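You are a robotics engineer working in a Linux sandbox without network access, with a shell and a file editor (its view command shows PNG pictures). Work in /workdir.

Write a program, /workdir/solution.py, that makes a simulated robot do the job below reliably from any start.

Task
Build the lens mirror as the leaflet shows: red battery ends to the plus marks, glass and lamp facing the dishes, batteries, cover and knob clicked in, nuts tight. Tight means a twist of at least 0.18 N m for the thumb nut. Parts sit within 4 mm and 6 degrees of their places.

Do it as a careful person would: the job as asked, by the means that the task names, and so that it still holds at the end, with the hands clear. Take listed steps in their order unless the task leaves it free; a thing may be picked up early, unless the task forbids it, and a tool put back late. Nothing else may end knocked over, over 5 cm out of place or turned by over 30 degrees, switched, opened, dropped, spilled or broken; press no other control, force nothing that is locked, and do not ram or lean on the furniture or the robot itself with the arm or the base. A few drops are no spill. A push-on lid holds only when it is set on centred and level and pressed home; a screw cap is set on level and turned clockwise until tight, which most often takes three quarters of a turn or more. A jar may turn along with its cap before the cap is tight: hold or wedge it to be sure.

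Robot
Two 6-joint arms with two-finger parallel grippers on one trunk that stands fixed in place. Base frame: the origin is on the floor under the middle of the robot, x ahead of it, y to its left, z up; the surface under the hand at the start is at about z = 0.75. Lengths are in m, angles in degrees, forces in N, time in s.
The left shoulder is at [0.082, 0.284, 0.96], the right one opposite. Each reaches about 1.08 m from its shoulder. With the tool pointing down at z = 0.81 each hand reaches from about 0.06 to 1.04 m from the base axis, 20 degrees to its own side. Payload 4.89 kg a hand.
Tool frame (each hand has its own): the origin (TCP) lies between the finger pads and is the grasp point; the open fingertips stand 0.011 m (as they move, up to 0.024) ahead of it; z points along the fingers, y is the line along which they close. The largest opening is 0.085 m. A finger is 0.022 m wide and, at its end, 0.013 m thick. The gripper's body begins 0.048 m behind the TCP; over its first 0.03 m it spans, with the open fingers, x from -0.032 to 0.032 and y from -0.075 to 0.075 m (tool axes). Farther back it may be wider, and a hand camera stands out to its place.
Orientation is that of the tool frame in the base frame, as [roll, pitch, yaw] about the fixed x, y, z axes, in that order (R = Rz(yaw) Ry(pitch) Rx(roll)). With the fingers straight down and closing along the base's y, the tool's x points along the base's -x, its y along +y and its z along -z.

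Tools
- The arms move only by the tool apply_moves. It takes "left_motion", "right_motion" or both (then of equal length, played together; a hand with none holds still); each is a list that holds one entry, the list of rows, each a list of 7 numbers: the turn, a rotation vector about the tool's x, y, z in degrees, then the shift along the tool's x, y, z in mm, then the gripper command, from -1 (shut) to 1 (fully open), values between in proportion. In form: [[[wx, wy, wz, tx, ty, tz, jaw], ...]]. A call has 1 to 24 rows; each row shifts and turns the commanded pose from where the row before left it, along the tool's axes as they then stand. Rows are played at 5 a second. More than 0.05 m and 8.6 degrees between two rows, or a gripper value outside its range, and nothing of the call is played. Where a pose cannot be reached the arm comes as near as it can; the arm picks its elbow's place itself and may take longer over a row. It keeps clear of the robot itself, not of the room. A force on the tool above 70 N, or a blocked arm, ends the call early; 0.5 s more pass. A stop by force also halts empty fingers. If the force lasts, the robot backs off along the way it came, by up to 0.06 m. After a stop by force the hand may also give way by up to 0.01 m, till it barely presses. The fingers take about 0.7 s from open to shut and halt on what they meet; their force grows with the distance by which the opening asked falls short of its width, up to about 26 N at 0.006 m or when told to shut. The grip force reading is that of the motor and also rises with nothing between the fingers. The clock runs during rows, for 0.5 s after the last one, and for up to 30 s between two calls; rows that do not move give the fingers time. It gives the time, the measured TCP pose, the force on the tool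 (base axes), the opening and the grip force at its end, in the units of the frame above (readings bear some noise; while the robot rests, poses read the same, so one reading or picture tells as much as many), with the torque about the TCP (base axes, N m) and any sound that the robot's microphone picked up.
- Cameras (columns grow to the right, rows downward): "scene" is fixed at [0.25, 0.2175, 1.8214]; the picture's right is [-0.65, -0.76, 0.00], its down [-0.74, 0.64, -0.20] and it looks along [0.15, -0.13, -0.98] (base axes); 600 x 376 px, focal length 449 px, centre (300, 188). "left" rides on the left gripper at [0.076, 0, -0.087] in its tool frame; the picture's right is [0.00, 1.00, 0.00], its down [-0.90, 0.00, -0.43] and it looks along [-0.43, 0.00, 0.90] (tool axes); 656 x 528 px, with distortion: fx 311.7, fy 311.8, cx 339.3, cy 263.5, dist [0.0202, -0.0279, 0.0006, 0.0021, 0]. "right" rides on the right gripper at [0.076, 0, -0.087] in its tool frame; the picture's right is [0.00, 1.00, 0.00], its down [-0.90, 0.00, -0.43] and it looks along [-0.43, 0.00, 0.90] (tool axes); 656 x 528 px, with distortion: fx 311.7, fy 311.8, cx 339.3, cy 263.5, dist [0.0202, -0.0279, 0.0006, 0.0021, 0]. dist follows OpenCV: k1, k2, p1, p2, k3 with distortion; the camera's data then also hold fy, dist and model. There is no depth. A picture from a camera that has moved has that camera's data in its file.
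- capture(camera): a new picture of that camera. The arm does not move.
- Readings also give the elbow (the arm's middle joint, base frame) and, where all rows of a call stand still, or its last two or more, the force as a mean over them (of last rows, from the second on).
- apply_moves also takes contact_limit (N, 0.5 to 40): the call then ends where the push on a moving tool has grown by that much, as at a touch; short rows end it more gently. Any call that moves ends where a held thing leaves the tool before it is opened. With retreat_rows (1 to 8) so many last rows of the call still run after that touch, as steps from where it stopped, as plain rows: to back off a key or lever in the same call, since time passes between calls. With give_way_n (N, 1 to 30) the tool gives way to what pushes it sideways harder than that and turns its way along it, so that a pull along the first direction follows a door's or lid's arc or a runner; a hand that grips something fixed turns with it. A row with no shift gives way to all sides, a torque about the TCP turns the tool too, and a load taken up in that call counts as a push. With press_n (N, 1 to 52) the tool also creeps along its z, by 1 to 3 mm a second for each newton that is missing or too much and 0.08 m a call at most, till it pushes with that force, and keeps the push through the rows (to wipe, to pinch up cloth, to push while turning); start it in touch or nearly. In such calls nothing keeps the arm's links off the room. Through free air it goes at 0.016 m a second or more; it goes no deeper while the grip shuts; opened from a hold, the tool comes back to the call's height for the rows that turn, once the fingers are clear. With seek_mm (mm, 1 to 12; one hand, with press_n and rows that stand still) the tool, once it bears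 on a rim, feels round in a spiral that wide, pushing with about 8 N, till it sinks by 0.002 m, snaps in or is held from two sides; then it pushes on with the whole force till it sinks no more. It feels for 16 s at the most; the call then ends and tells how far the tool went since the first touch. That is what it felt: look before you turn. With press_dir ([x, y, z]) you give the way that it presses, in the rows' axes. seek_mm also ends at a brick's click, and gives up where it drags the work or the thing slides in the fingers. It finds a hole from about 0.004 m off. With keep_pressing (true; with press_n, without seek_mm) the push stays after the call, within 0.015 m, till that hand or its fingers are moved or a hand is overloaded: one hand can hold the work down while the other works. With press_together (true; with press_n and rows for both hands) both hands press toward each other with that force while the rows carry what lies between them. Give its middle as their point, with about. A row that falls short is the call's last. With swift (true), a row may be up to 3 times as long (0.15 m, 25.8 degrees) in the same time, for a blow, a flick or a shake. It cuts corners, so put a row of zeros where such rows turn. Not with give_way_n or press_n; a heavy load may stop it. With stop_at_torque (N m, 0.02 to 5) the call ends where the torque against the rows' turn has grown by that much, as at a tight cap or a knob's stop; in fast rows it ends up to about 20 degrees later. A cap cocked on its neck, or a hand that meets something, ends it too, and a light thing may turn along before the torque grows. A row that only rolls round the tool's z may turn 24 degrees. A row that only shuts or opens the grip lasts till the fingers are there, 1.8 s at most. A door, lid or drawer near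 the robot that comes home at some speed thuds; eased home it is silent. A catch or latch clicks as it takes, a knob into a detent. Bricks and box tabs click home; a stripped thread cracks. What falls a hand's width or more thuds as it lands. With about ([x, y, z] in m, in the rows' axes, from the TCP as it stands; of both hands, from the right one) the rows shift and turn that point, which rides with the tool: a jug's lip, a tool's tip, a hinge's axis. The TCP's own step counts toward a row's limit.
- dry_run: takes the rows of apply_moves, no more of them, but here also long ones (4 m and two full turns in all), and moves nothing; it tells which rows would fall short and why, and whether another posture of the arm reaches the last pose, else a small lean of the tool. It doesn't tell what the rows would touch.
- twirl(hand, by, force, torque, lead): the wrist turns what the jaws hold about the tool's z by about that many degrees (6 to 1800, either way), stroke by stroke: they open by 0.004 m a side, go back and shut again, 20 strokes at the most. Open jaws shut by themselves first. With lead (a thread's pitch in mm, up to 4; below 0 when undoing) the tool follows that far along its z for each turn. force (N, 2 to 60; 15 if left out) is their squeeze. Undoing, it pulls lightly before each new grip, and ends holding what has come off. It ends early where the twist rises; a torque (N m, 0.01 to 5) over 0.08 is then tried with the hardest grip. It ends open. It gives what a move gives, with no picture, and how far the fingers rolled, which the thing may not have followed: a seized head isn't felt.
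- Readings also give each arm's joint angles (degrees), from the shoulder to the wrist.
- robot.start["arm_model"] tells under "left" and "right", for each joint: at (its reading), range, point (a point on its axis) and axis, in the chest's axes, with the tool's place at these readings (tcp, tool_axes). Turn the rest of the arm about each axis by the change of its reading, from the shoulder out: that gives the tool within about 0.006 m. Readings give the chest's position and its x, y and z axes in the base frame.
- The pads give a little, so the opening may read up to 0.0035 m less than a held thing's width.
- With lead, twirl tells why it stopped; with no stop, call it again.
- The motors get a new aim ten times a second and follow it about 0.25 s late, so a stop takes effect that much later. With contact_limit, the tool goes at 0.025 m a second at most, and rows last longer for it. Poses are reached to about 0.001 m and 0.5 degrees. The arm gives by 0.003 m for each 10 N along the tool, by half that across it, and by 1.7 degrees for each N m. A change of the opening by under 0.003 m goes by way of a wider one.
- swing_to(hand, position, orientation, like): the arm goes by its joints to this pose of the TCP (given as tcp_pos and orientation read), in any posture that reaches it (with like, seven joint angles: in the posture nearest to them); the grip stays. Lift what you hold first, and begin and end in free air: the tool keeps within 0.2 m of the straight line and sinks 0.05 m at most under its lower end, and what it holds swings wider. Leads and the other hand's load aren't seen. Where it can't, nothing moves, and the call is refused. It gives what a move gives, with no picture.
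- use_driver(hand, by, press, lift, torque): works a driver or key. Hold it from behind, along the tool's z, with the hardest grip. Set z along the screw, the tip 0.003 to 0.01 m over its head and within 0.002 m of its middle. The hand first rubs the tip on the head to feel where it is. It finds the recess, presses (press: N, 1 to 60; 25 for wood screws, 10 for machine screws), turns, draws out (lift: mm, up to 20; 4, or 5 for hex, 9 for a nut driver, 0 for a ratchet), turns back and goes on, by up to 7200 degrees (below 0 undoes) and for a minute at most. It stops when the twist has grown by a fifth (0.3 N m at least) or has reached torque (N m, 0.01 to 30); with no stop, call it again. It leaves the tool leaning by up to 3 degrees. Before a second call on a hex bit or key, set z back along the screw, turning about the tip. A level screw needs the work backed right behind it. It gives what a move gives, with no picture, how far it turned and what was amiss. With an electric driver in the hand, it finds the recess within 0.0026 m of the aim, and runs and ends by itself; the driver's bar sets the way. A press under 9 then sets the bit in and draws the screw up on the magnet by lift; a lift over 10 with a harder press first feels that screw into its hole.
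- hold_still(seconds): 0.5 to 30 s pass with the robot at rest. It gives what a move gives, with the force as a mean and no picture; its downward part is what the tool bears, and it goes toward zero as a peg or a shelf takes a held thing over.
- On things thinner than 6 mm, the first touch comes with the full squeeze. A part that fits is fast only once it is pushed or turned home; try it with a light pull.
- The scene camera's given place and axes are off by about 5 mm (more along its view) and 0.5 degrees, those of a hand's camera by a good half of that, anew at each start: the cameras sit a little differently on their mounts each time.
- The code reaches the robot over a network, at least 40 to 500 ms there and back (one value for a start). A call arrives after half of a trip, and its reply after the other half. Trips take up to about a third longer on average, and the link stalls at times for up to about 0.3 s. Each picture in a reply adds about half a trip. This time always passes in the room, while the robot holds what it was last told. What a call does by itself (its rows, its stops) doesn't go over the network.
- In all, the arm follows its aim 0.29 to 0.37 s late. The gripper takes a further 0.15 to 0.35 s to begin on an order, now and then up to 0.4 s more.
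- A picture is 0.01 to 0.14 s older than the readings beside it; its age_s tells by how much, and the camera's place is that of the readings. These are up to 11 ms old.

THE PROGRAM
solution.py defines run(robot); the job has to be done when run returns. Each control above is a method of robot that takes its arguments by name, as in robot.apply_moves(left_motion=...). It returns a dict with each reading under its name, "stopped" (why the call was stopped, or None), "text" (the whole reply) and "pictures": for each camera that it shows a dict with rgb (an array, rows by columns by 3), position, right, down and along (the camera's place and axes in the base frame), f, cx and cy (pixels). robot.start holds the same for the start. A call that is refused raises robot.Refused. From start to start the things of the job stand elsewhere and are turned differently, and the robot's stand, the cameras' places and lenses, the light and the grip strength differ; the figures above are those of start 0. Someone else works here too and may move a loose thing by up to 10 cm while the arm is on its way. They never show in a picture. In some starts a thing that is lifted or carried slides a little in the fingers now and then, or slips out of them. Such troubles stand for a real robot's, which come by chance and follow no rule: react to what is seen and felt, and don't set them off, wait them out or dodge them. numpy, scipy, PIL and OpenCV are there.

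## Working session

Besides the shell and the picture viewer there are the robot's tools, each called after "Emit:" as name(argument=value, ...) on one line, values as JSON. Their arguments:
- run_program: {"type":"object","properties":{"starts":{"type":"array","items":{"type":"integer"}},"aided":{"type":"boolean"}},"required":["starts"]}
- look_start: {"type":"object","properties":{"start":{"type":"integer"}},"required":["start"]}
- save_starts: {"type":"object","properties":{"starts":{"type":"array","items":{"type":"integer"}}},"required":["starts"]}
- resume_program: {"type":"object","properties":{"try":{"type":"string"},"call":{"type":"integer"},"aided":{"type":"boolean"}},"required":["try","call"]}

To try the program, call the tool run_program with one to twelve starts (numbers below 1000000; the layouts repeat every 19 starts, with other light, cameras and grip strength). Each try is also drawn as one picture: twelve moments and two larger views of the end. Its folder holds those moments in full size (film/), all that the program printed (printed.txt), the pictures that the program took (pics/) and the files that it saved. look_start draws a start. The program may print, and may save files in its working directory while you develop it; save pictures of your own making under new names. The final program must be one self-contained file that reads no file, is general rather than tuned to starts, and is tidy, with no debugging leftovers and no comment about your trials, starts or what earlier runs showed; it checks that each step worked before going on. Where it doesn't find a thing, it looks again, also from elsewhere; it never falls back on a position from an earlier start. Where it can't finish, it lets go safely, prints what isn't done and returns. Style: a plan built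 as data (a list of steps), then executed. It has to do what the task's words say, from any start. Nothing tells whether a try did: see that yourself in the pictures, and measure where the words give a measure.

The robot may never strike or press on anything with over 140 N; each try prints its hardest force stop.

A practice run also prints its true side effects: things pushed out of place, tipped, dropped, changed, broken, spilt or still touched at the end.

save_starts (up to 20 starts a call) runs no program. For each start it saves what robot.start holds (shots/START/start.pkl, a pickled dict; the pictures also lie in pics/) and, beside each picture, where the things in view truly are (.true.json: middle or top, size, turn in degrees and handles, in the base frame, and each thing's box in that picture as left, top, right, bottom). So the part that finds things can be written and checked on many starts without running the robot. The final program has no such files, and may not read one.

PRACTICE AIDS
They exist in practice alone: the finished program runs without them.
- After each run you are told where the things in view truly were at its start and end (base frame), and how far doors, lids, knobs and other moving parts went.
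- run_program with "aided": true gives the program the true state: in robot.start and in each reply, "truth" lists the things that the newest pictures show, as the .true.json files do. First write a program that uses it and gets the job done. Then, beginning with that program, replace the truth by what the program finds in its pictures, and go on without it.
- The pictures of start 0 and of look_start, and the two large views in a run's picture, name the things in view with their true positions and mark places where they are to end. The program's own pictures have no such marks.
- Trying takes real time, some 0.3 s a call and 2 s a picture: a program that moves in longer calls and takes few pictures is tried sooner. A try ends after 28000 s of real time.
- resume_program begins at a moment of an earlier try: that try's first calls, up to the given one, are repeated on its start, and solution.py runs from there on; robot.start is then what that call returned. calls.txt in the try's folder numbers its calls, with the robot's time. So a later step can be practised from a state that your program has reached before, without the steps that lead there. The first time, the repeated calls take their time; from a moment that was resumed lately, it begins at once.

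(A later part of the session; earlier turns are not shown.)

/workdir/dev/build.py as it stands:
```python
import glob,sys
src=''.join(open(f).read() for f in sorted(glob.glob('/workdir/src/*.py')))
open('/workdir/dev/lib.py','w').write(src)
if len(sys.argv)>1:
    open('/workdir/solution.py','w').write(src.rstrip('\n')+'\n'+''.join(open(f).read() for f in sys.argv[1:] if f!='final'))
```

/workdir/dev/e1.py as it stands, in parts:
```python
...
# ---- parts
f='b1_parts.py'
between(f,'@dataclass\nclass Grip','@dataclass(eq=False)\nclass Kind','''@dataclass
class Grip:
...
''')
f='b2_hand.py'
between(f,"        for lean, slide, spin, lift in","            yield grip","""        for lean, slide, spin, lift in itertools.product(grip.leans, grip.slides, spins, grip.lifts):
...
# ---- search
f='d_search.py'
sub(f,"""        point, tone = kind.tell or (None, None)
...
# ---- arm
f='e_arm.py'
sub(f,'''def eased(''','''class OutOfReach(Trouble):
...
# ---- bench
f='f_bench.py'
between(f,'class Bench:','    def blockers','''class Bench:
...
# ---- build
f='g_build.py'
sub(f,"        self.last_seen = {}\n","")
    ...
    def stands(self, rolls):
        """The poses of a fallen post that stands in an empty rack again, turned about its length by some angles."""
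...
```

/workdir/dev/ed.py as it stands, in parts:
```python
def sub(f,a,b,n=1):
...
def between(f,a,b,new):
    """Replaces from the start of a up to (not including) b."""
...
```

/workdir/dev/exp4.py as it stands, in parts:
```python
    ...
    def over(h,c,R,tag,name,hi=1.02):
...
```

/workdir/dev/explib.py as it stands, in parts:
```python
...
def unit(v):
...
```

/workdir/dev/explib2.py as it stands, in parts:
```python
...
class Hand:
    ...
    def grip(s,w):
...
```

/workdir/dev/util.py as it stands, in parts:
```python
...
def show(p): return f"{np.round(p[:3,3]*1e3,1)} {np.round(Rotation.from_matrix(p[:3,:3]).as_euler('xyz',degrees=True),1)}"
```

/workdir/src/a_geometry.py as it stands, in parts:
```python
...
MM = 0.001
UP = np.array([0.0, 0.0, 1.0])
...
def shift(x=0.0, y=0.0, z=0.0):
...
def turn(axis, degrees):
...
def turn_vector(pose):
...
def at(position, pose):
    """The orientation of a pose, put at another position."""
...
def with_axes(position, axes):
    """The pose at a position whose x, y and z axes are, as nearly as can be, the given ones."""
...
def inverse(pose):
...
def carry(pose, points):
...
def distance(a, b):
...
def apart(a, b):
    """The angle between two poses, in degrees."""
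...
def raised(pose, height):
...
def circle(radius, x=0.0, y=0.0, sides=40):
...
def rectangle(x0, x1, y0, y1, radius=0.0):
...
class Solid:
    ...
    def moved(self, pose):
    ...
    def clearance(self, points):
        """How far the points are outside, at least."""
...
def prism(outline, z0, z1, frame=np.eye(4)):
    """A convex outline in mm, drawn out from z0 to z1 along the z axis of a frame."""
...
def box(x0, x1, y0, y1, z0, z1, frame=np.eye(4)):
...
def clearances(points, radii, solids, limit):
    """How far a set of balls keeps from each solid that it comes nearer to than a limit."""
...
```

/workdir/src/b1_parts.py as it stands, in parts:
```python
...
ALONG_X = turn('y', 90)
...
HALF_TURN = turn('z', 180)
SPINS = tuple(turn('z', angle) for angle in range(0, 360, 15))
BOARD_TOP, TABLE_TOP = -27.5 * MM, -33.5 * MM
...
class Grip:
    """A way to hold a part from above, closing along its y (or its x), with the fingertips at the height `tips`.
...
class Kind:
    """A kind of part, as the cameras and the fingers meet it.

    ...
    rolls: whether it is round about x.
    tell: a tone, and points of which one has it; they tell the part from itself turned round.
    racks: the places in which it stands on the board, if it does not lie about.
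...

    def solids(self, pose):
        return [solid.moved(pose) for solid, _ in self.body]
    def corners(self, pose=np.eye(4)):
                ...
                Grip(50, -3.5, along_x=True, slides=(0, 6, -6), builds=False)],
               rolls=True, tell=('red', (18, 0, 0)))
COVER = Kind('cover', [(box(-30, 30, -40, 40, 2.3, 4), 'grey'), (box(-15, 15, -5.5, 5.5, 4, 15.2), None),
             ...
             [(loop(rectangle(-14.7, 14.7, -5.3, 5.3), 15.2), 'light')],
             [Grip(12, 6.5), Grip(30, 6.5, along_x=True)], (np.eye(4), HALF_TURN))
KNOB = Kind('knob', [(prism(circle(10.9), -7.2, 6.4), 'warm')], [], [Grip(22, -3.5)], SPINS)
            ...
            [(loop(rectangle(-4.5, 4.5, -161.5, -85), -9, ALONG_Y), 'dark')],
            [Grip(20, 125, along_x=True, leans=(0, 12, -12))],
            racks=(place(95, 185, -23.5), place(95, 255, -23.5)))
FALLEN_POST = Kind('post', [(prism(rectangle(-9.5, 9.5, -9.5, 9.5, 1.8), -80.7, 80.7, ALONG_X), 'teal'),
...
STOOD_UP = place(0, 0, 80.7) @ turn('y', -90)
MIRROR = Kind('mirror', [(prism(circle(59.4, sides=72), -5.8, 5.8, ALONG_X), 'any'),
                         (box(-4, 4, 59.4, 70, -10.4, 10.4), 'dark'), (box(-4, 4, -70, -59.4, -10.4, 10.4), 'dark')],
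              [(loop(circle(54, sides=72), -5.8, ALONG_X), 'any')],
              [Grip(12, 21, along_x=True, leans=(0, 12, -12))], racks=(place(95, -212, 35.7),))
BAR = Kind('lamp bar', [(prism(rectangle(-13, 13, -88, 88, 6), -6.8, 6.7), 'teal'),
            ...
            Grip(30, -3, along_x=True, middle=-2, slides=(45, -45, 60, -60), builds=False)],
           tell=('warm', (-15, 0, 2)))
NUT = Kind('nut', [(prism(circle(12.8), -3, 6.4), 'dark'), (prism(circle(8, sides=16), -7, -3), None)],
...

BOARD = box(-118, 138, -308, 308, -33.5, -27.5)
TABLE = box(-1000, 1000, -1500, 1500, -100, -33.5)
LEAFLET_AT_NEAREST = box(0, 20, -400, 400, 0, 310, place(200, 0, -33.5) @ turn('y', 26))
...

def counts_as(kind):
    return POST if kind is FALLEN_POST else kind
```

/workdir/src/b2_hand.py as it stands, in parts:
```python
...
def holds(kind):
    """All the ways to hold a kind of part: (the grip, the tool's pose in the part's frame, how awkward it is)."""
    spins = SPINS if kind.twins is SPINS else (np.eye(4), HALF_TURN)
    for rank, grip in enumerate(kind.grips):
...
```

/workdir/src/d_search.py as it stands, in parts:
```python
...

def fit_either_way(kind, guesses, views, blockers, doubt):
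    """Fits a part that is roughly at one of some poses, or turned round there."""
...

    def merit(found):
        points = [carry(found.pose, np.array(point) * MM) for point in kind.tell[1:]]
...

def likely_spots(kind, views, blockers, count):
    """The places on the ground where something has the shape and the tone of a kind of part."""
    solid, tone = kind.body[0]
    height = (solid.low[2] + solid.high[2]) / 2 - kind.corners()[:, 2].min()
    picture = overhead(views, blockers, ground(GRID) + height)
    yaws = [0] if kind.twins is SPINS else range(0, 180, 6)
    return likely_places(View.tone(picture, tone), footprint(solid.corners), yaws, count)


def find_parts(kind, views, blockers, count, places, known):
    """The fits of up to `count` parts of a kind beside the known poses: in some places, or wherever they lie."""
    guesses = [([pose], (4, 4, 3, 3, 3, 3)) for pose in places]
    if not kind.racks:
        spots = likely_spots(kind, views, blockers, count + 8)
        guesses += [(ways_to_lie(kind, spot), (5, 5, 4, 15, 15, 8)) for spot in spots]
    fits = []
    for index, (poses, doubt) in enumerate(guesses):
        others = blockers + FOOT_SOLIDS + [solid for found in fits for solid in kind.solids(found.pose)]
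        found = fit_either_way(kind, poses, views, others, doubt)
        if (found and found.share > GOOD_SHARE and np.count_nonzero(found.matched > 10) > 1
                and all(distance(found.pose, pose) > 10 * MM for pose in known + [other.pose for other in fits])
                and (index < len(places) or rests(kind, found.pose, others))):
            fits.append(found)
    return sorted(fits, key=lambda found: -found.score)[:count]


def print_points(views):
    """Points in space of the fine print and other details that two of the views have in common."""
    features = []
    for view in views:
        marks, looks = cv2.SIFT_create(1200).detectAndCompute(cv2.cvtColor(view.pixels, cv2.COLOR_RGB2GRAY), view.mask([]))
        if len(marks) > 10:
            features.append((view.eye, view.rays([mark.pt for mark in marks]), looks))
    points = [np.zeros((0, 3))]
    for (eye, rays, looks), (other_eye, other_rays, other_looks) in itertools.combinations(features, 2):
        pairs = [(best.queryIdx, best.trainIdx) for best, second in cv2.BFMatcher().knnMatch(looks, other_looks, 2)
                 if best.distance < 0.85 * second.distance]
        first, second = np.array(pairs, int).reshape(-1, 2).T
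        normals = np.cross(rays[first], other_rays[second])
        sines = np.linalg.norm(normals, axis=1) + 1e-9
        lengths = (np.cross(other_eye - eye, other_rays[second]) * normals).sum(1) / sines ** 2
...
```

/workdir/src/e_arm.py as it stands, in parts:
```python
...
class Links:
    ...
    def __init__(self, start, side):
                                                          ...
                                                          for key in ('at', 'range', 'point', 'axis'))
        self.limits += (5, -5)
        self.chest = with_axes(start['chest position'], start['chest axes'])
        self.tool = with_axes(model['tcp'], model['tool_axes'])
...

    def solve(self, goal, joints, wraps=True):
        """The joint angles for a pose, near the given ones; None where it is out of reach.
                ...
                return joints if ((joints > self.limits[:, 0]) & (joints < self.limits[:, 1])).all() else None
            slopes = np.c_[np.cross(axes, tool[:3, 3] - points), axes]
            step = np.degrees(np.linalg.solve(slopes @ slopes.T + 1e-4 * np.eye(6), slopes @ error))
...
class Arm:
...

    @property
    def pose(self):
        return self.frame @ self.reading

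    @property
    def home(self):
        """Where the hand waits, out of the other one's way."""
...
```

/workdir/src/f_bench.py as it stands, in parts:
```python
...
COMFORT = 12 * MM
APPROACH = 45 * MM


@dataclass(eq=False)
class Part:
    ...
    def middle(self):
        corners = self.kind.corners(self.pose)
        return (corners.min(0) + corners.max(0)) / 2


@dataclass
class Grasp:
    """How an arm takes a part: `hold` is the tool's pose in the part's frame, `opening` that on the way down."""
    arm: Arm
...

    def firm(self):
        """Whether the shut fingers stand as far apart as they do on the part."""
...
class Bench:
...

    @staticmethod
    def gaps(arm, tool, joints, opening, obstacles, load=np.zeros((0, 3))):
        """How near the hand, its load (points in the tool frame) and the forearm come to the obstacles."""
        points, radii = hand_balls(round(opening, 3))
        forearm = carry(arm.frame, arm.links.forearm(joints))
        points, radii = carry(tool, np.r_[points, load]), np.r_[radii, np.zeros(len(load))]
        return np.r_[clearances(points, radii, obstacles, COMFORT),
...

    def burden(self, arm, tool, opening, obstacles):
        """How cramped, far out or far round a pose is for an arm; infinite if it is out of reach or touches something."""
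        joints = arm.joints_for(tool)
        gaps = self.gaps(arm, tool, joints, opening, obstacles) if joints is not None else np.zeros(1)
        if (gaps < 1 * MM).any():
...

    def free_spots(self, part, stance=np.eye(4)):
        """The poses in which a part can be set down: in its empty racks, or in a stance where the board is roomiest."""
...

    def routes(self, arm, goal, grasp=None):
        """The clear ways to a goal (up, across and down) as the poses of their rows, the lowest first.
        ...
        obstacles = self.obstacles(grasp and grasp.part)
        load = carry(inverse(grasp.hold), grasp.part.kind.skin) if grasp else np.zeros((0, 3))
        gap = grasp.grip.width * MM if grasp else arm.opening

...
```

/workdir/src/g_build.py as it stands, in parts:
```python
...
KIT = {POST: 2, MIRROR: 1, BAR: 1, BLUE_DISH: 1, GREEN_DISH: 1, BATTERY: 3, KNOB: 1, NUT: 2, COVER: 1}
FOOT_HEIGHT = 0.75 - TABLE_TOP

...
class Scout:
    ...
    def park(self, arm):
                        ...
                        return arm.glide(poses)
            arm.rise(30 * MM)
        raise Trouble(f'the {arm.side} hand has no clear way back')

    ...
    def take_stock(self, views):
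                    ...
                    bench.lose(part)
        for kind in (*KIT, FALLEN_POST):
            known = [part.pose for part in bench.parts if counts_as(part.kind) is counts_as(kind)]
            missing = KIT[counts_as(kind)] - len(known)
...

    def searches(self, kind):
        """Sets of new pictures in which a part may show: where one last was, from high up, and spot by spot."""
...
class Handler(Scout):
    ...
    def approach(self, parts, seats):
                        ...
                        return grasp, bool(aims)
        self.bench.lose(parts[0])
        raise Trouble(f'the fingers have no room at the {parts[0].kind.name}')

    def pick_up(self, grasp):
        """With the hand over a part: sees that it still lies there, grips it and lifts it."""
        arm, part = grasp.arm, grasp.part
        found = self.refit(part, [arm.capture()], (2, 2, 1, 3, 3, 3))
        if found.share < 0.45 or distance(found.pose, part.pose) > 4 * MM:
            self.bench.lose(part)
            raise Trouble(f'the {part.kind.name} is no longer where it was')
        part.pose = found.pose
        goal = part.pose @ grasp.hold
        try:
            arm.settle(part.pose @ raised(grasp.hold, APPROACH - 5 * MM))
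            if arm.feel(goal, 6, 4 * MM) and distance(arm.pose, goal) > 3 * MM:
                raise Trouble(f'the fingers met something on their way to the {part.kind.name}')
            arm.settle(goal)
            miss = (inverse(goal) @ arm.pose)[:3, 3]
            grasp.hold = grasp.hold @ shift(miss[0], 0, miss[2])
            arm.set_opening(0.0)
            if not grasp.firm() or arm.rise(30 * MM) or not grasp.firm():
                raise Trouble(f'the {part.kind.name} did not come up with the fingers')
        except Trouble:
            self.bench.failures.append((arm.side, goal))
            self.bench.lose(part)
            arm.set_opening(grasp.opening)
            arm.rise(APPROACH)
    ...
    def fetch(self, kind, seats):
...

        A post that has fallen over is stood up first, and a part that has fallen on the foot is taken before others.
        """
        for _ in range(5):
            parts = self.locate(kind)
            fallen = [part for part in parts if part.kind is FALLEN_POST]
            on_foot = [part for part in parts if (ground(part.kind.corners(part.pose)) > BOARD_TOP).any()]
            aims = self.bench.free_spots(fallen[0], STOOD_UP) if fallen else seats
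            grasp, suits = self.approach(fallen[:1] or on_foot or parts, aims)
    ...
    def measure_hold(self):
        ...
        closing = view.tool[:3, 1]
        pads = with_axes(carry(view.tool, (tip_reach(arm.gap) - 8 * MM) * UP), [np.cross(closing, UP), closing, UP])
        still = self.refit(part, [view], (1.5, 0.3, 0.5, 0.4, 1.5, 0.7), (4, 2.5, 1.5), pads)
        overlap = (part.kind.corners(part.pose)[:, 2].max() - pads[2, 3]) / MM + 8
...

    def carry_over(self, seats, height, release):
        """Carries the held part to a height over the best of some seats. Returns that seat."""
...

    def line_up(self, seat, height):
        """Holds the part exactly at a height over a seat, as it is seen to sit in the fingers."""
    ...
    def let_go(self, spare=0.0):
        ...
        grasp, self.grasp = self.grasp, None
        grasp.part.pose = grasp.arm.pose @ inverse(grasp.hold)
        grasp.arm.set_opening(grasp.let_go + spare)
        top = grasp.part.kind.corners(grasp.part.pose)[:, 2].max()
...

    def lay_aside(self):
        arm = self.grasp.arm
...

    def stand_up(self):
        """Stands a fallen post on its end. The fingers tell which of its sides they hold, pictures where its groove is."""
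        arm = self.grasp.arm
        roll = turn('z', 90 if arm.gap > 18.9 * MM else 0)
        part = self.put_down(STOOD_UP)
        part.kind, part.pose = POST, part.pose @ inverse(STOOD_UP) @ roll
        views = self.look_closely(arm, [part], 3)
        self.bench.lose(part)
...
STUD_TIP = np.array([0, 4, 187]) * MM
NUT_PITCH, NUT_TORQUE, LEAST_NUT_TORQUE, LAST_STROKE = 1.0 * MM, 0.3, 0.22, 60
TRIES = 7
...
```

View /workdir/tmp/a.png

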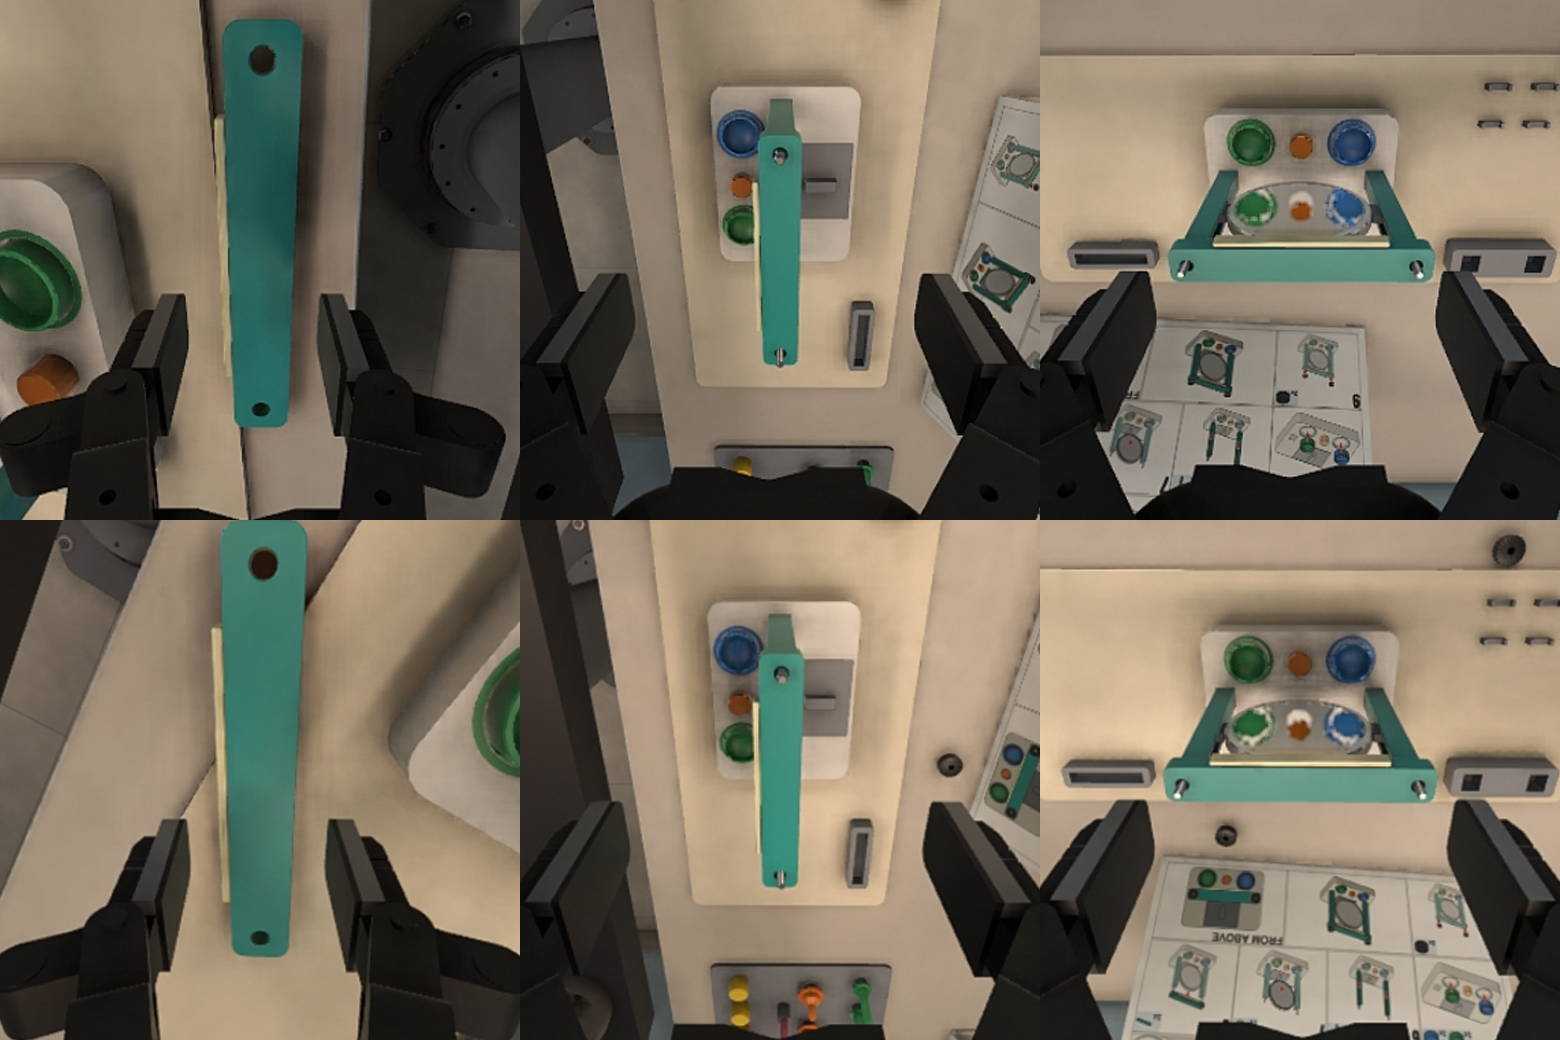

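```bash
cd /workdir; cp -r src backup/src_014; cd dev; cat > e8.py <<'EOF'
from ed import *
# ---- joint limits
sub('e_arm.py','''        self.limits += (5, -5)
''','')
between('e_arm.py','''    def solve(self, goal, joints, wraps=True):''','''            slopes = np.c_[np.cross''','''    def solve(self, goal, joints, anyhow=True):
        """The joint angles for a pose, near the given ones; None where it is out of reach.

        anyhow: whether it is a goal that the arm may get to by any way. A goal keeps further from the joints' ends
        than a pose on the way, so that there is always a way back from it.
        """
        low, high = (self.limits + np.array([1, -1]) * (5 if anyhow else 3)).T
        for _ in range(16):
            tool, points, axes = self.chain(joints)
            error = np.r_[(goal - tool)[:3, 3], turn_vector(goal @ inverse(tool))]
            if np.abs(error).max() < 2 * MM:
                if anyhow:
                    joints = np.r_[joints[:-1], (joints[-1] + 180) % 360 - 180]
                return joints if ((joints > low) & (joints < high)).all() else None
''')
sub('g_build.py','''            arm.rise(30 * MM)
        raise Trouble(f'the {arm.side} hand has no clear way back')''','''            if arm.pose[2, 3] < arm.home[2, 3]:
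                arm.rise(30 * MM)
        raise Trouble(f'the {arm.side} hand has no clear way back')''')
sub('g_build.py','1.0 * MM, 0.3, 0.22, 60','1.0 * MM, 0.3, 0.2, 60')

# ---- kinds
between('b1_parts.py','''    tell: a tone, and points''','''    def solids(self, pose):''','''    lookalikes: the turns about z by which it may be mistaken at first sight.
    tell: a tone, and points of which one has it; they help to tell the part from its lookalikes.
    racks: the places in which it stands on the board, if it does not lie about.
    righted: for a part that has fallen over, the kind that it is after a quarter turn, and its pose in that one's frame.
    """
    name: str
    body: list
    marks: list = field(default_factory=list)
    grips: list = field(default_factory=list)
    twins: tuple = (np.eye(4),)
    rolls: bool = False
    lookalikes: tuple = (np.eye(4),)
    tell: tuple = ()
    racks: tuple = ()
    righted: tuple = ()

    @property
    def proper(self):
        """The kind that it is when it has not fallen over."""
        return self.righted[0].proper if self.righted else self

''')
sub('b1_parts.py','''SPINS = tuple''','''EITHER_WAY = (np.eye(4), HALF_TURN)
SPINS = tuple''')
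sub('b1_parts.py','''rolls=True, tell=('red', (18, 0, 0)))''','''rolls=True, lookalikes=EITHER_WAY, tell=('red', (18, 0, 0)))''')
sub('b1_parts.py','''Grip(30, 6.5, along_x=True)], (np.eye(4), HALF_TURN))''','''Grip(30, 6.5, along_x=True)], EITHER_WAY)''')
between('b1_parts.py','''            racks=(place(95, 185''','''MIRROR = Kind''','''            lookalikes=EITHER_WAY, racks=(place(95, 185, -23.5), place(95, 255, -23.5)))
''')
sub('b1_parts.py','''leans=(0, 12, -12))], racks=(place(95, -212, 35.7),))''','''leans=(0, 12, -12))],
              lookalikes=EITHER_WAY, racks=(place(95, -212, 35.7),))''')
sub('b1_parts.py','''           tell=('warm', (-15, 0, 2)))''','''           lookalikes=EITHER_WAY, tell=('warm', (-15, 0, 2)))''')
sub('b1_parts.py','''
BOARD = box(''','''
# Parts that have slipped from the fingers and fallen over. The hand leans far to take them, and far the other way
# to set them down.
X_UP = turn('y', -90)
FALLEN_POST = Kind('post', [(prism(rectangle(-9.5, 9.5, -9.5, 9.5, 1.8), -80.7, 80.7, ALONG_X), 'teal'),
                            (prism(circle(7, sides=8), 80.7, 106.2, ALONG_X), None)], [],
                   [Grip(19, -8, slides=(10, -5, 25), leans=(48, 36, 60)),
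                    Grip(19, -11, slides=(60,), leans=(90, 78, 66)),
                    Grip(19, -7, slides=(0, 20, -20, 40, -40), builds=False)],
                   lookalikes=EITHER_WAY, tell=('dark', (95, 4, 0), (95, -4, 0), (95, 0, 4), (95, 0, -4)),
                   righted=(POST, place(0, 0, 80.7) @ X_UP))
FLAT_MIRROR = Kind('mirror', [(prism(circle(59.4, sides=72), -5.8, 5.8), 'any'),
                              (box(59.4, 70, -10.4, 10.4, -4, 4), 'dark'), (box(-70, -59.4, -10.4, 10.4, -4, 4), 'dark')],
                   [], [Grip(20.8, -4.3, slides=(70,), leans=(48, 36), lifts=(0, 1.5)),
                        Grip(20.8, -4.3, slides=(71, -71), leans=(0,), lifts=(0, 1.5), builds=False)], EITHER_WAY,
                   lookalikes=tuple(turn('z', angle) for angle in range(0, 180, 5)), tell=('dark', (65, 0, 4)),
                   righted=(MIRROR, X_UP @ turn('z', 90)))
NUT_ON_RIM = Kind('nut', [(prism(circle(12.8), -3, 6.4, ALONG_X), 'dark'),
                          (prism(circle(8, sides=16), -7, -3, ALONG_X), 'dark')], [],
                  [Grip(25.5, -11, slides=(10.5,), leans=(50, 56), lifts=(0,)), Grip(25.5, -6, slides=(2,), builds=False)],
                  rolls=True, lookalikes=(np.eye(4), place(3.4, 0, 0, 180)), righted=(NUT, X_UP))
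NUT_ON_HEAD = Kind('nut', [NUT.body[0], (prism(circle(8, sides=16), 6.4, 10.4), None)], [],
                   [Grip(25.5, -1.5, slides=(-1,), leans=(50, 56), lifts=(0, 1)), Grip(25.5, -1, builds=False)],
                   righted=(NUT_ON_RIM, place(3.4, 0, 0) @ X_UP))

BOARD = box(''')
between('b1_parts.py','''def counts_as(kind):''',None,'')
sub('b2_hand.py','''else (np.eye(4), HALF_TURN)''','''else EITHER_WAY''')

# ---- search
between('d_search.py','''def fit_either_way(''','''    def merit(found):''','''def best_fit(kind, guesses, views, blockers, doubt):
    """Fits a part that is roughly at one of some poses, or at one that looks like it."""
    views = best_views(kind, guesses[0], views, blockers)
    if not views:
        return None
    rough = max((fit(kind, guess, views, blockers, doubt, (8, 5, 4, 3)) for guess in guesses), key=lambda found: found.share)
    if rough.share < 0.4 * GOOD_SHARE:
        return None
    fits = [fit(kind, kind.upright(rough.pose @ way), views, blockers, doubt, (4, 2.5, 1.5)) for way in kind.lookalikes]

''')
between('d_search.py','''def likely_spots(''','''def print_points''','''def likely_spots(kind, views, blockers, count):
    """The places on the ground where something has the shape of a kind of part, and its tone or just its outline."""
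    solid, tone = kind.body[0]
    height = (solid.low[2] + solid.high[2]) / 2 - kind.corners()[:, 2].min()
    picture, shape = overhead(views, blockers, ground(GRID) + height), footprint(solid.corners)
    if tone == 'any':
        edges = sum(ndimage.gaussian_gradient_magnitude(plane, 1) for plane in np.log(picture + 0.1).T).T
        return likely_places(np.minimum(8 * edges, 1), shape - cv2.erode(shape, np.ones((5, 5))), [0], count)
    yaws = [0] if kind.twins is SPINS else range(0, 180, 6)
    return likely_places(View.tone(picture, tone), shape, yaws, count)


def likely_rods(kind, views, blockers):
    """For each long thing of a part's tone, lying or leaning, the poses that the part might have there.

    Such a thing is made of the points in space that have the tone in the views that see them.
    """
    solid, tone = kind.body[0]
    heights = np.arange(TABLE_TOP + CELL, 0.17, 3 * CELL)
    points = np.stack(np.meshgrid(GRID[::3, 0, 0], GRID[0, ::3, 1], heights, indexing='ij'), -1)
    votes = np.zeros(points.shape[:3])
    for view in views:
        verdicts = np.where(View.tone(view.pixels / view.white, tone) > 0.3, 1, -1.5) * view.mask(blockers)
        inside = view.frames(points)
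        votes[inside] += verdicts[tuple(np.round(view.project(points[inside])).astype(int).T[::-1])]
    labels, _ = ndimage.label(votes >= 2, np.ones((3, 3, 3)))
    length, lengthwise = (solid.high - solid.low).max(), np.eye(4) if kind.righted else turn('z', 90)
    for label in np.flatnonzero(np.bincount(labels.ravel()) > 60)[1:]:
        rod = points[labels == label]
        along = np.linalg.svd(rod - rod.mean(0), full_matrices=False)[2][0]
        across = unit(np.cross(UP + 1e-3, along))
        ends = np.percentile((rod - rod.mean(0)) @ along, [1, 99])
        if 0.6 * length < np.ptp(ends) < 1.5 * length:
            frame = with_axes(rod.mean(0), [along, across, np.cross(along, across)])
            yield [frame @ shift(middle) @ turn('x', roll) @ lengthwise
                   for middle in (ends.mean(), ends[0] + length / 2, ends[1] - length / 2)
                   for roll in ((0, 30, -30) if kind.righted else (0, 30, -30, 60, -60, 90))]


def find_parts(kind, views, blockers, count, places):
    """The fits that may be parts of a kind, of which `count` are sought: in some places, or wherever they lie."""
    guesses = []
    if kind in (BAR, FALLEN_POST):
        guesses += likely_rods(kind, views, blockers)
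    if not kind.racks and kind is not FALLEN_POST:
        guesses += [ways_to_lie(kind, spot) for spot in likely_spots(kind, views, blockers, count + 8)]
    solids = blockers + FOOT_SOLIDS
    lying = [best_fit(kind, poses, views, solids, (5, 5, 4, 15, 15, 8)) for poses in guesses]
    fits = [best_fit(kind, [pose], views, solids, (4, 4, 3, 3, 3, 3)) for pose in places]
    fits += [found for found in lying if found and rests(kind, found.pose, solids)]
    return [found for found in fits if found and found.share > GOOD_SHARE and np.count_nonzero(found.matched > 10) > 1]


''')

# ---- bench
sub('f_bench.py','''        return (corners.min(0) + corners.max(0)) / 2
''','''        return (corners.min(0) + corners.max(0)) / 2

    def overlaps(self, other):
        points = carry(self.pose, 0.7 * self.kind.skin + 0.3 * self.kind.skin.mean(0))
        return any((solid.clearance(points) < 0).any() for solid in other.solids())
''')
sub('f_bench.py','counts_as(part.kind)','part.kind.proper',0)
sub('f_bench.py','''    def burden(self, arm, tool, opening, obstacles):''','''    def burden(self, arm, tool, opening, obstacles, load=NO_LOAD):''')
sub('f_bench.py','''obstacles, load=np.zeros((0, 3))):''','''obstacles, load=NO_LOAD):''')
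sub('f_bench.py','''self.gaps(arm, tool, joints, opening, obstacles) if''','''self.gaps(arm, tool, joints, opening, obstacles, load) if''')
sub('f_bench.py','''APPROACH = 45 * MM
''','''APPROACH = 45 * MM
NUDGE = 30 * MM
NO_LOAD = np.zeros((0, 3))
''')
sub('f_bench.py','''    def firm(self):''','''    @property
    def load(self):
        """Points on the held part, in the tool frame."""
        return carry(inverse(self.hold), self.part.kind.skin)

    def firm(self):''')
sub('f_bench.py','''        load = carry(inverse(grasp.hold), grasp.part.kind.skin) if grasp else np.zeros((0, 3))
''','''        load = grasp.load if grasp else NO_LOAD
''')
between('f_bench.py','''    def free_spots(''','''    def routes(''','''    def room(self, part, pose):
        """How far a part at a pose would be from others, and the hand over it from tall ones; less if far from the middle."""
        points = np.r_[carry(pose, part.kind.skin[::3]), [pose[:3, 3] + 0.09 * UP]]
        gaps = clearances(points, np.r_[np.zeros(len(points) - 1), 0.06], self.blockers(part) + FOOT_SOLIDS, 0.03)
        return gaps.min(initial=0.03) - 0.05 * abs(pose[0, 3])

    def free_spots(self, part, righting=False):
        """The poses in which a part can be set down, as it lies or righted: in a rack, or where the board is roomiest.

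        The mirror is righted by one of its tabs, which has to be well up for the hand to clear the table.
        """
        kind, stance = part.kind.righted if righting else (part.kind, np.eye(4))
        spins = SPINS[::3] if kind.twins is SPINS else EITHER_WAY
        if kind is MIRROR or part.kind is POST:
            return [rack @ spin @ turn('x', roll) @ stance for rack in self.places(kind, but=part)[:len(kind.racks)]
                    for spin in spins for roll in ((35, -35) if righting else (0,))]
        spots = [place(x, y, 0, yaw) @ raised(stance, BOARD_TOP - part.kind.corners(stance)[:, 2].min())
                 for x in range(-80, 101, 20) for y in range(-280, 281, 20) for yaw in (0, 90)]
        spots = [spot for spot in spots
                 if (ground(part.kind.corners(spot)) == BOARD_TOP).all() and distance(spot, part.pose) > 30 * MM]
        spots.sort(key=lambda spot: 0.04 * distance(spot, part.pose) - self.room(part, spot))
        return [at(spot[:3, 3], spin @ spot) for spot in spots[:30:3] for spin in spins]

    def nudges(self, arms, part):
        """The ways to push a part to where it has more room, the best first: (arm, the tool's first pose, its last).

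        The shut fingertips push just under its top. A part that stands on edge is pushed over.
        """
        obstacles, skin = self.obstacles(part), carry(part.pose, part.kind.skin)

        def pushes(way):
            """The fingertips' places behind the part, and how far each is off its middle."""
            local = carry(inverse(way), skin)
            for share, depth in itertools.product((0, 0.3, -0.3), (6 * MM, 3 * MM)):
                side = local[:, 1].mean() + share * np.ptp(local[:, 1])
                ahead = local[np.abs(local[:, 1] - side) < 15 * MM]
                height = ahead[:, 2].max() - depth
                yield way @ shift(ahead[ahead[:, 2] > height, 0].min() - 17 * MM, side, height), abs(share) - 200 * depth

        def costs(arm, tools, cost):
            yield cost + 2 * arm.outward * (0.5 * arm.outward - part.middle()[1])
            yield from (self.burden(arm, tool, 0.0, obstacles) for tool in tools)

        options = []
        for way in SPINS[::2]:
            move = shift(*NUDGE * way[:3, 0])
            crowding = 10 - 150 * self.room(part, move @ part.pose) - 6 * abs(way[:3, 0] @ part.pose[:3, 2])
            for (tips, cost), spin, lean, arm in itertools.product(pushes(way), SPINS[::6], (0, 30, -30), arms):
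                first = tips @ spin @ turn('y', lean) @ POINTING_DOWN @ shift(-np.sign(lean) * -11 * MM, 0, -tip_reach(0.0))
                options.append((costs(arm, (first, move @ first), crowding + cost + abs(lean) / 30), (arm, first, move @ first)))
        return cheapest_first(options)

    def hoists(self, grasp, goal):
        """The poses near a high goal in which the held part is still low over the bench, the best first."""
        obstacles = self.obstacles(grasp.part)
        low = raised(goal, 13 * MM - carry(goal, grasp.load)[:, 2].min())

        def costs(tool):
            yield 20 * distance(tool, low) + 3 * distance(tool, grasp.arm.pose) + 10 * max(low[0, 3] - tool[0, 3], 0)
            yield 5 * self.burden(grasp.arm, tool, grasp.grip.width * MM, obstacles, grasp.load)

        tools = [shift(*reach * spin[:2, 0]) @ low for reach in np.arange(0.06, 0.2, 0.02) for spin in SPINS[::2]]
        return cheapest_first((costs(tool), tool) for tool in tools)

''')

# ---- handling
sub('g_build.py','''FOOT_HEIGHT = ''','''FALLEN = {POST: FALLEN_POST, MIRROR: FLAT_MIRROR, NUT: NUT_ON_RIM}
FOOT_HEIGHT = ''')
between('g_build.py','''        for kind in (*KIT, FALLEN_POST):''','''    def searches''','''        for kind in KIT if views else ():
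            self.search_for(kind, views)

    def search_for(self, kind, views):
        """Adds the missing parts of a kind that some pictures show. One that has gone astray may have fallen over."""
        bench = self.bench
        known = [part for part in bench.parts if part.kind.proper is kind]
        stances = [kind] + ([FALLEN[kind]] if kind in FALLEN and kind in bench.astray else [])
        finds = [(found.score * (1.5 if stance is kind else 1), Part(stance, found.pose))
                 for stance in stances if len(known) < KIT[kind]
                 for found in find_parts(stance, views, bench.blockers(), KIT[kind] - len(known), bench.places(stance))]
        for _, part in sorted(finds, key=lambda find: -find[0]):
            if len(known) < KIT[kind] and not any(map(part.overlaps, known)):
                # A nut that seems to have sunk into the ground by the height of its collar lies on its head.
                if part.kind is NUT and part.pose[2, 3] < ground(part.pose[:3, 3]) + 4.8 * MM:
                    part.kind = NUT_ON_HEAD
                known.append(part)
                bench.parts.append(part)
                bench.astray.pop(kind, None)

''')
between('g_build.py','''        self.bench.lose(parts[0])
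        raise Trouble(f'the fingers have no room at the''','''        goal = part.pose @ grasp.hold
        try:''','''        self.nudge(parts[0])
        raise Trouble(f'the fingers had no room at the {parts[0].kind.name}')

    def confirm(self, arm, part):
        """With the hand over a part: sees that it still lies there, and just how."""
        found = self.refit(part, [arm.capture()], (2, 2, 1, 3, 3, 3))
        if found.share < 0.45 or distance(found.pose, part.pose) > 4 * MM:
            self.bench.lose(part)
            raise Trouble(f'the {part.kind.name} is no longer where it was')
        part.pose = found.pose

    def nudge(self, part):
        """Gently pushes a part that the fingers cannot get round. It then has to be found again."""
        for arm, first, last in itertools.islice(self.bench.nudges(self.arms, part), 0, 60, 5):
            arm.set_opening(0.0)
            if self.travel(arm, raised(first, 30 * MM), first):
                self.bench.failures.append((arm.side, first))
                if not arm.feel(first, 4, 3 * MM):
                    arm.feel(last, 6, 2 * MM)
                arm.rise(APPROACH)
                break
        self.bench.lose(part)

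    def pick_up(self, grasp):
        """With the hand over a part: sees that it still lies there, grips it and lifts it."""
        arm, part = grasp.arm, grasp.part
        self.confirm(arm, part)
''')
between('g_build.py','''    def confirm(''','''    def nudge(''','')
sub('g_build.py','''        self.confirm(arm, part)
''','''        found = self.refit(part, [arm.capture()], (2, 2, 1, 3, 3, 3))
        if found.share < 0.45 or distance(found.pose, part.pose) > 4 * MM:
            self.bench.lose(part)
            raise Trouble(f'the {part.kind.name} is no longer where it was')
        part.pose = found.pose
''')
sub('g_build.py','''        """Gently pushes a part that the fingers cannot get round. It then has to be found again."""
        for arm, first, last in itertools.islice(self.bench.nudges(self.arms, part), 0, 60, 5):
''','''        """Gently pushes a part that the fingers cannot get round, if it is still there. It then has to be found again."""
        gone = self.inspect(self.arms[int(part.middle()[1] < 0)], [part])
        for arm, first, last in () if gone else itertools.islice(self.bench.nudges(self.arms, part), 0, 60, 5):
''')
sub('g_build.py','''        A post that has fallen over is stood up first, and a part that has fallen on the foot is taken before others.
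        """
        for _ in range(5):''','''        A part that has fallen over is righted first, and one that has fallen on the foot is taken before others.
        """
        for _ in range(7):''')
sub('g_build.py','if part.kind is FALLEN_POST]','if part.kind.righted]')
sub('g_build.py','free_spots(fallen[0], STOOD_UP)','free_spots(fallen[0], righting=True)')
sub('g_build.py','''        pads = with_axes(carry(view.tool, (tip_reach(arm.gap) - 8 * MM) * UP), [np.cross(closing, UP), closing, UP])
''','''        level = unit(np.cross(closing, UP))
        pads = with_axes(carry(view.tool, (tip_reach(arm.gap) - 8 * MM) * UP), [level, closing, np.cross(level, closing)])
''')
between('g_build.py','''    def carry_over(''','''    def line_up''','''    def keep_low(self, goal):
        """Carries the held part to beside a high goal before it is raised, so that it would not fall far on the way."""
        arm = self.grasp.arm
        if carry(goal, self.grasp.load)[:, 2].min() > 80 * MM > carry(arm.pose, self.grasp.load)[:, 2].min():
            any(self.travel(arm, tool, rest=0) for tool in itertools.islice(self.bench.hoists(self.grasp, goal), 3))

    def carry_over(self, seats, height, release):
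        """Carries the held part to a height over the best of some seats. Returns that seat."""
        grasp = self.grasp
        for seat in itertools.islice(self.bench.good_seats(grasp, seats, release), 12):
            goal = raised(seat, height) @ grasp.hold
            self.keep_low(goal)
            if self.travel(grasp.arm, goal, raised(seat, release) @ grasp.hold):
                self.measure_hold()
                return seat
        raise Trouble(f'the {grasp.part.kind.name} sits awkwardly in the fingers')

''')
between('g_build.py','''        grasp.part.pose = grasp.arm.pose @ inverse(grasp.hold)
        grasp.arm.set_opening(grasp.let_go + spare)''','''    def lay_aside''','''        arm, part = grasp.arm, grasp.part
        part.pose = arm.pose @ inverse(grasp.hold)
        arm.set_opening(grasp.let_go + spare)
        one_finger_under = abs(arm.pose[2, 1]) > 0.4
        if one_finger_under:
            arm.feel(arm.pose @ shift(z=-30 * MM), 12, 5 * MM)
        arm.rise(max(part.kind.corners(part.pose)[:, 2].max() + 40 * MM - arm.pose[2, 3], 20 * MM))
        return part

    def put_down(self, righting=False):
        """Sets the held part down where there is room round it, or into a rack. Returns the part."""
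        arm, part = self.grasp.arm, self.grasp.part
        racked = self.bench.goes_in_rack(part, righting)
        depth = (28 if racked else 10) * MM
        spot = self.hold_over(self.bench.free_spots(part, righting), depth)
        arm.lower(depth + 3 * MM, 3, 2 * MM)
        if racked and self.height_over(spot) > 5 * MM:
            arm.press(8, seek_mm=4)
        return self.let_go(10 * MM)

''')
between('g_build.py','''    def stand_up(self):''','''        views = self.look_closely(arm, [part], 3)''','''    def stand_up(self):
        """Sets a fallen part down with a quarter turn, and looks how it stands. The fingers tell a post's sides apart."""
        arm, (kind, stance) = self.grasp.arm, self.grasp.part.kind.righted
        roll = turn('z', 90 if kind is POST and arm.gap > 18.9 * MM else 0)
        part = self.put_down(righting=True)
        part.kind, part.pose = kind, part.pose @ inverse(stance) @ roll
''')
sub('f_bench.py','''    def free_spots(''','''    @staticmethod
    def goes_in_rack(part, righting):
        """A fallen post does not, as long as nobody knows on which side its groove is."""
        return part.kind is FLAT_MIRROR if righting else bool(part.kind.racks)

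    def free_spots(''')
sub('f_bench.py','''        if kind is MIRROR or part.kind is POST:
            return [rack @ spin @ turn('x', roll) @ stance for rack in self.places(kind, but=part)[:len(kind.racks)]
''','''        if self.goes_in_rack(part, righting):
            return [rack @ spin @ turn('x', roll) @ stance for rack in self.places(kind, but=part)
''')
EOF
python e8.py; python build.py; python - <<'EOF'
from util import *
for k in (FALLEN_POST,FLAT_MIRROR,NUT_ON_RIM,NUT_ON_HEAD):
    n,s=k.righted; c=k.corners(s)*1e3; d=n.corners()*1e3
    print(k.name,c.min(0).round(1),c.max(0).round(1),'|',d.min(0).round(1),d.max(0).round(1), 'head', (k.body[0][0].moved(s).low*1e3).round(1),(n.body[0][0].low*1e3).round(1))
EOF
grep -n "counts_as\|STOOD_UP\|fit_either" ../src/*.py trace.py state.py
```

```text
post [-9.5 -9.5  0. ] [  9.5   9.5 186.9] | [-10.  -9.   0.] [ 10.   9. 187.] head [-9.5 -9.5  0. ] [-10.  -9.   0.]
mirror [ -5.8 -70.  -59.4] [ 5.8 70.  59.4] | [ -5.8 -70.  -59.4] [ 5.8 70.  59.4] head [ -5.8 -59.4 -59.4] [ -5.8 -59.4 -59.4]
nut [-12.8 -12.8  -7. ] [12.8 12.8  6.4] | [-12.8 -12.8  -7. ] [12.8 12.8  6.4] head [-12.8 -12.8  -3. ] [-12.8 -12.8  -3. ]
nut [ -7.  -12.8 -12.8] [ 6.4 12.8 12.8] | [ -7.  -12.8 -12.8] [ 6.4 12.8 12.8] head [ -3.  -12.8 -12.8] [ -3.  -12.8 -12.8]
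```

```bash
cd /workdir; ls; wc -l src/*.py; ls dev runs | head -150
```

```text
backup
dev
pics
runs
shots
solution.py
src
start0
tmp
   183 src/a_geometry.py
   161 src/b1_parts.py
    47 src/b2_hand.py
   233 src/c_vision.py
   211 src/d_search.py
   211 src/e_arm.py
   285 src/f_bench.py
   698 src/g_build.py
  2029 total
dev:
build.py
calib0.py
drop.py
drop_bat.py
drop_post.py
e1.py
e2.py
e3.py
e4.py
e5.py
e6.py
e7.py
e8.py
ed.py
exp1.py
exp2.py
exp3.py
exp4.py
exp5.py
exp6.py
exp7.py
explib.py
explib2.py
fake.py
lib.py
lib_old.py
meas1.py
mont.py
sets.py
sheet.py
state.py
t_arms.py
t_basin.py
t_cal.py
t_cal2.py
t_cal3.py
t_cal4.py
t_dims.py
t_dims2.py
t_dims3.py
t_dis.py
t_drift.py
t_find.py
t_foot.py
t_hand.py
t_hold.py
t_lay.py
t_miss.py
t_park.py
t_rack.py
t_seat.py
t_slides.py
t_stock.py
t_why.py
t_why2.py
t_x.py
t_y.py
t_z.py
tight.py
trace.py
util.py
vis0.py

runs:
002_start1
003_start0
004_start0
005_start0
006_start0
007_start1
007_start12
007_start4
007_start6
008_start0
008_start1
008_start2
008_start3
009_start0
010_start0
011_start10
011_start11
011_start12
011_start14
011_start17
011_start18
011_start4
011_start5
011_start6
011_start7
011_start8
011_start9
012_start1
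012_start10
012_start12
012_start13
012_start14
012_start18
012_start2
012_start3
012_start4
012_start5
012_start6
012_start9
013_start0
013_start1
013_start11
013_start15
013_start16
013_start17
013_start2
013_start5
013_start7
013_start8
014_start0
014_start1
014_start11
014_start15
014_start16
014_start3
014_start7
014_start8
```

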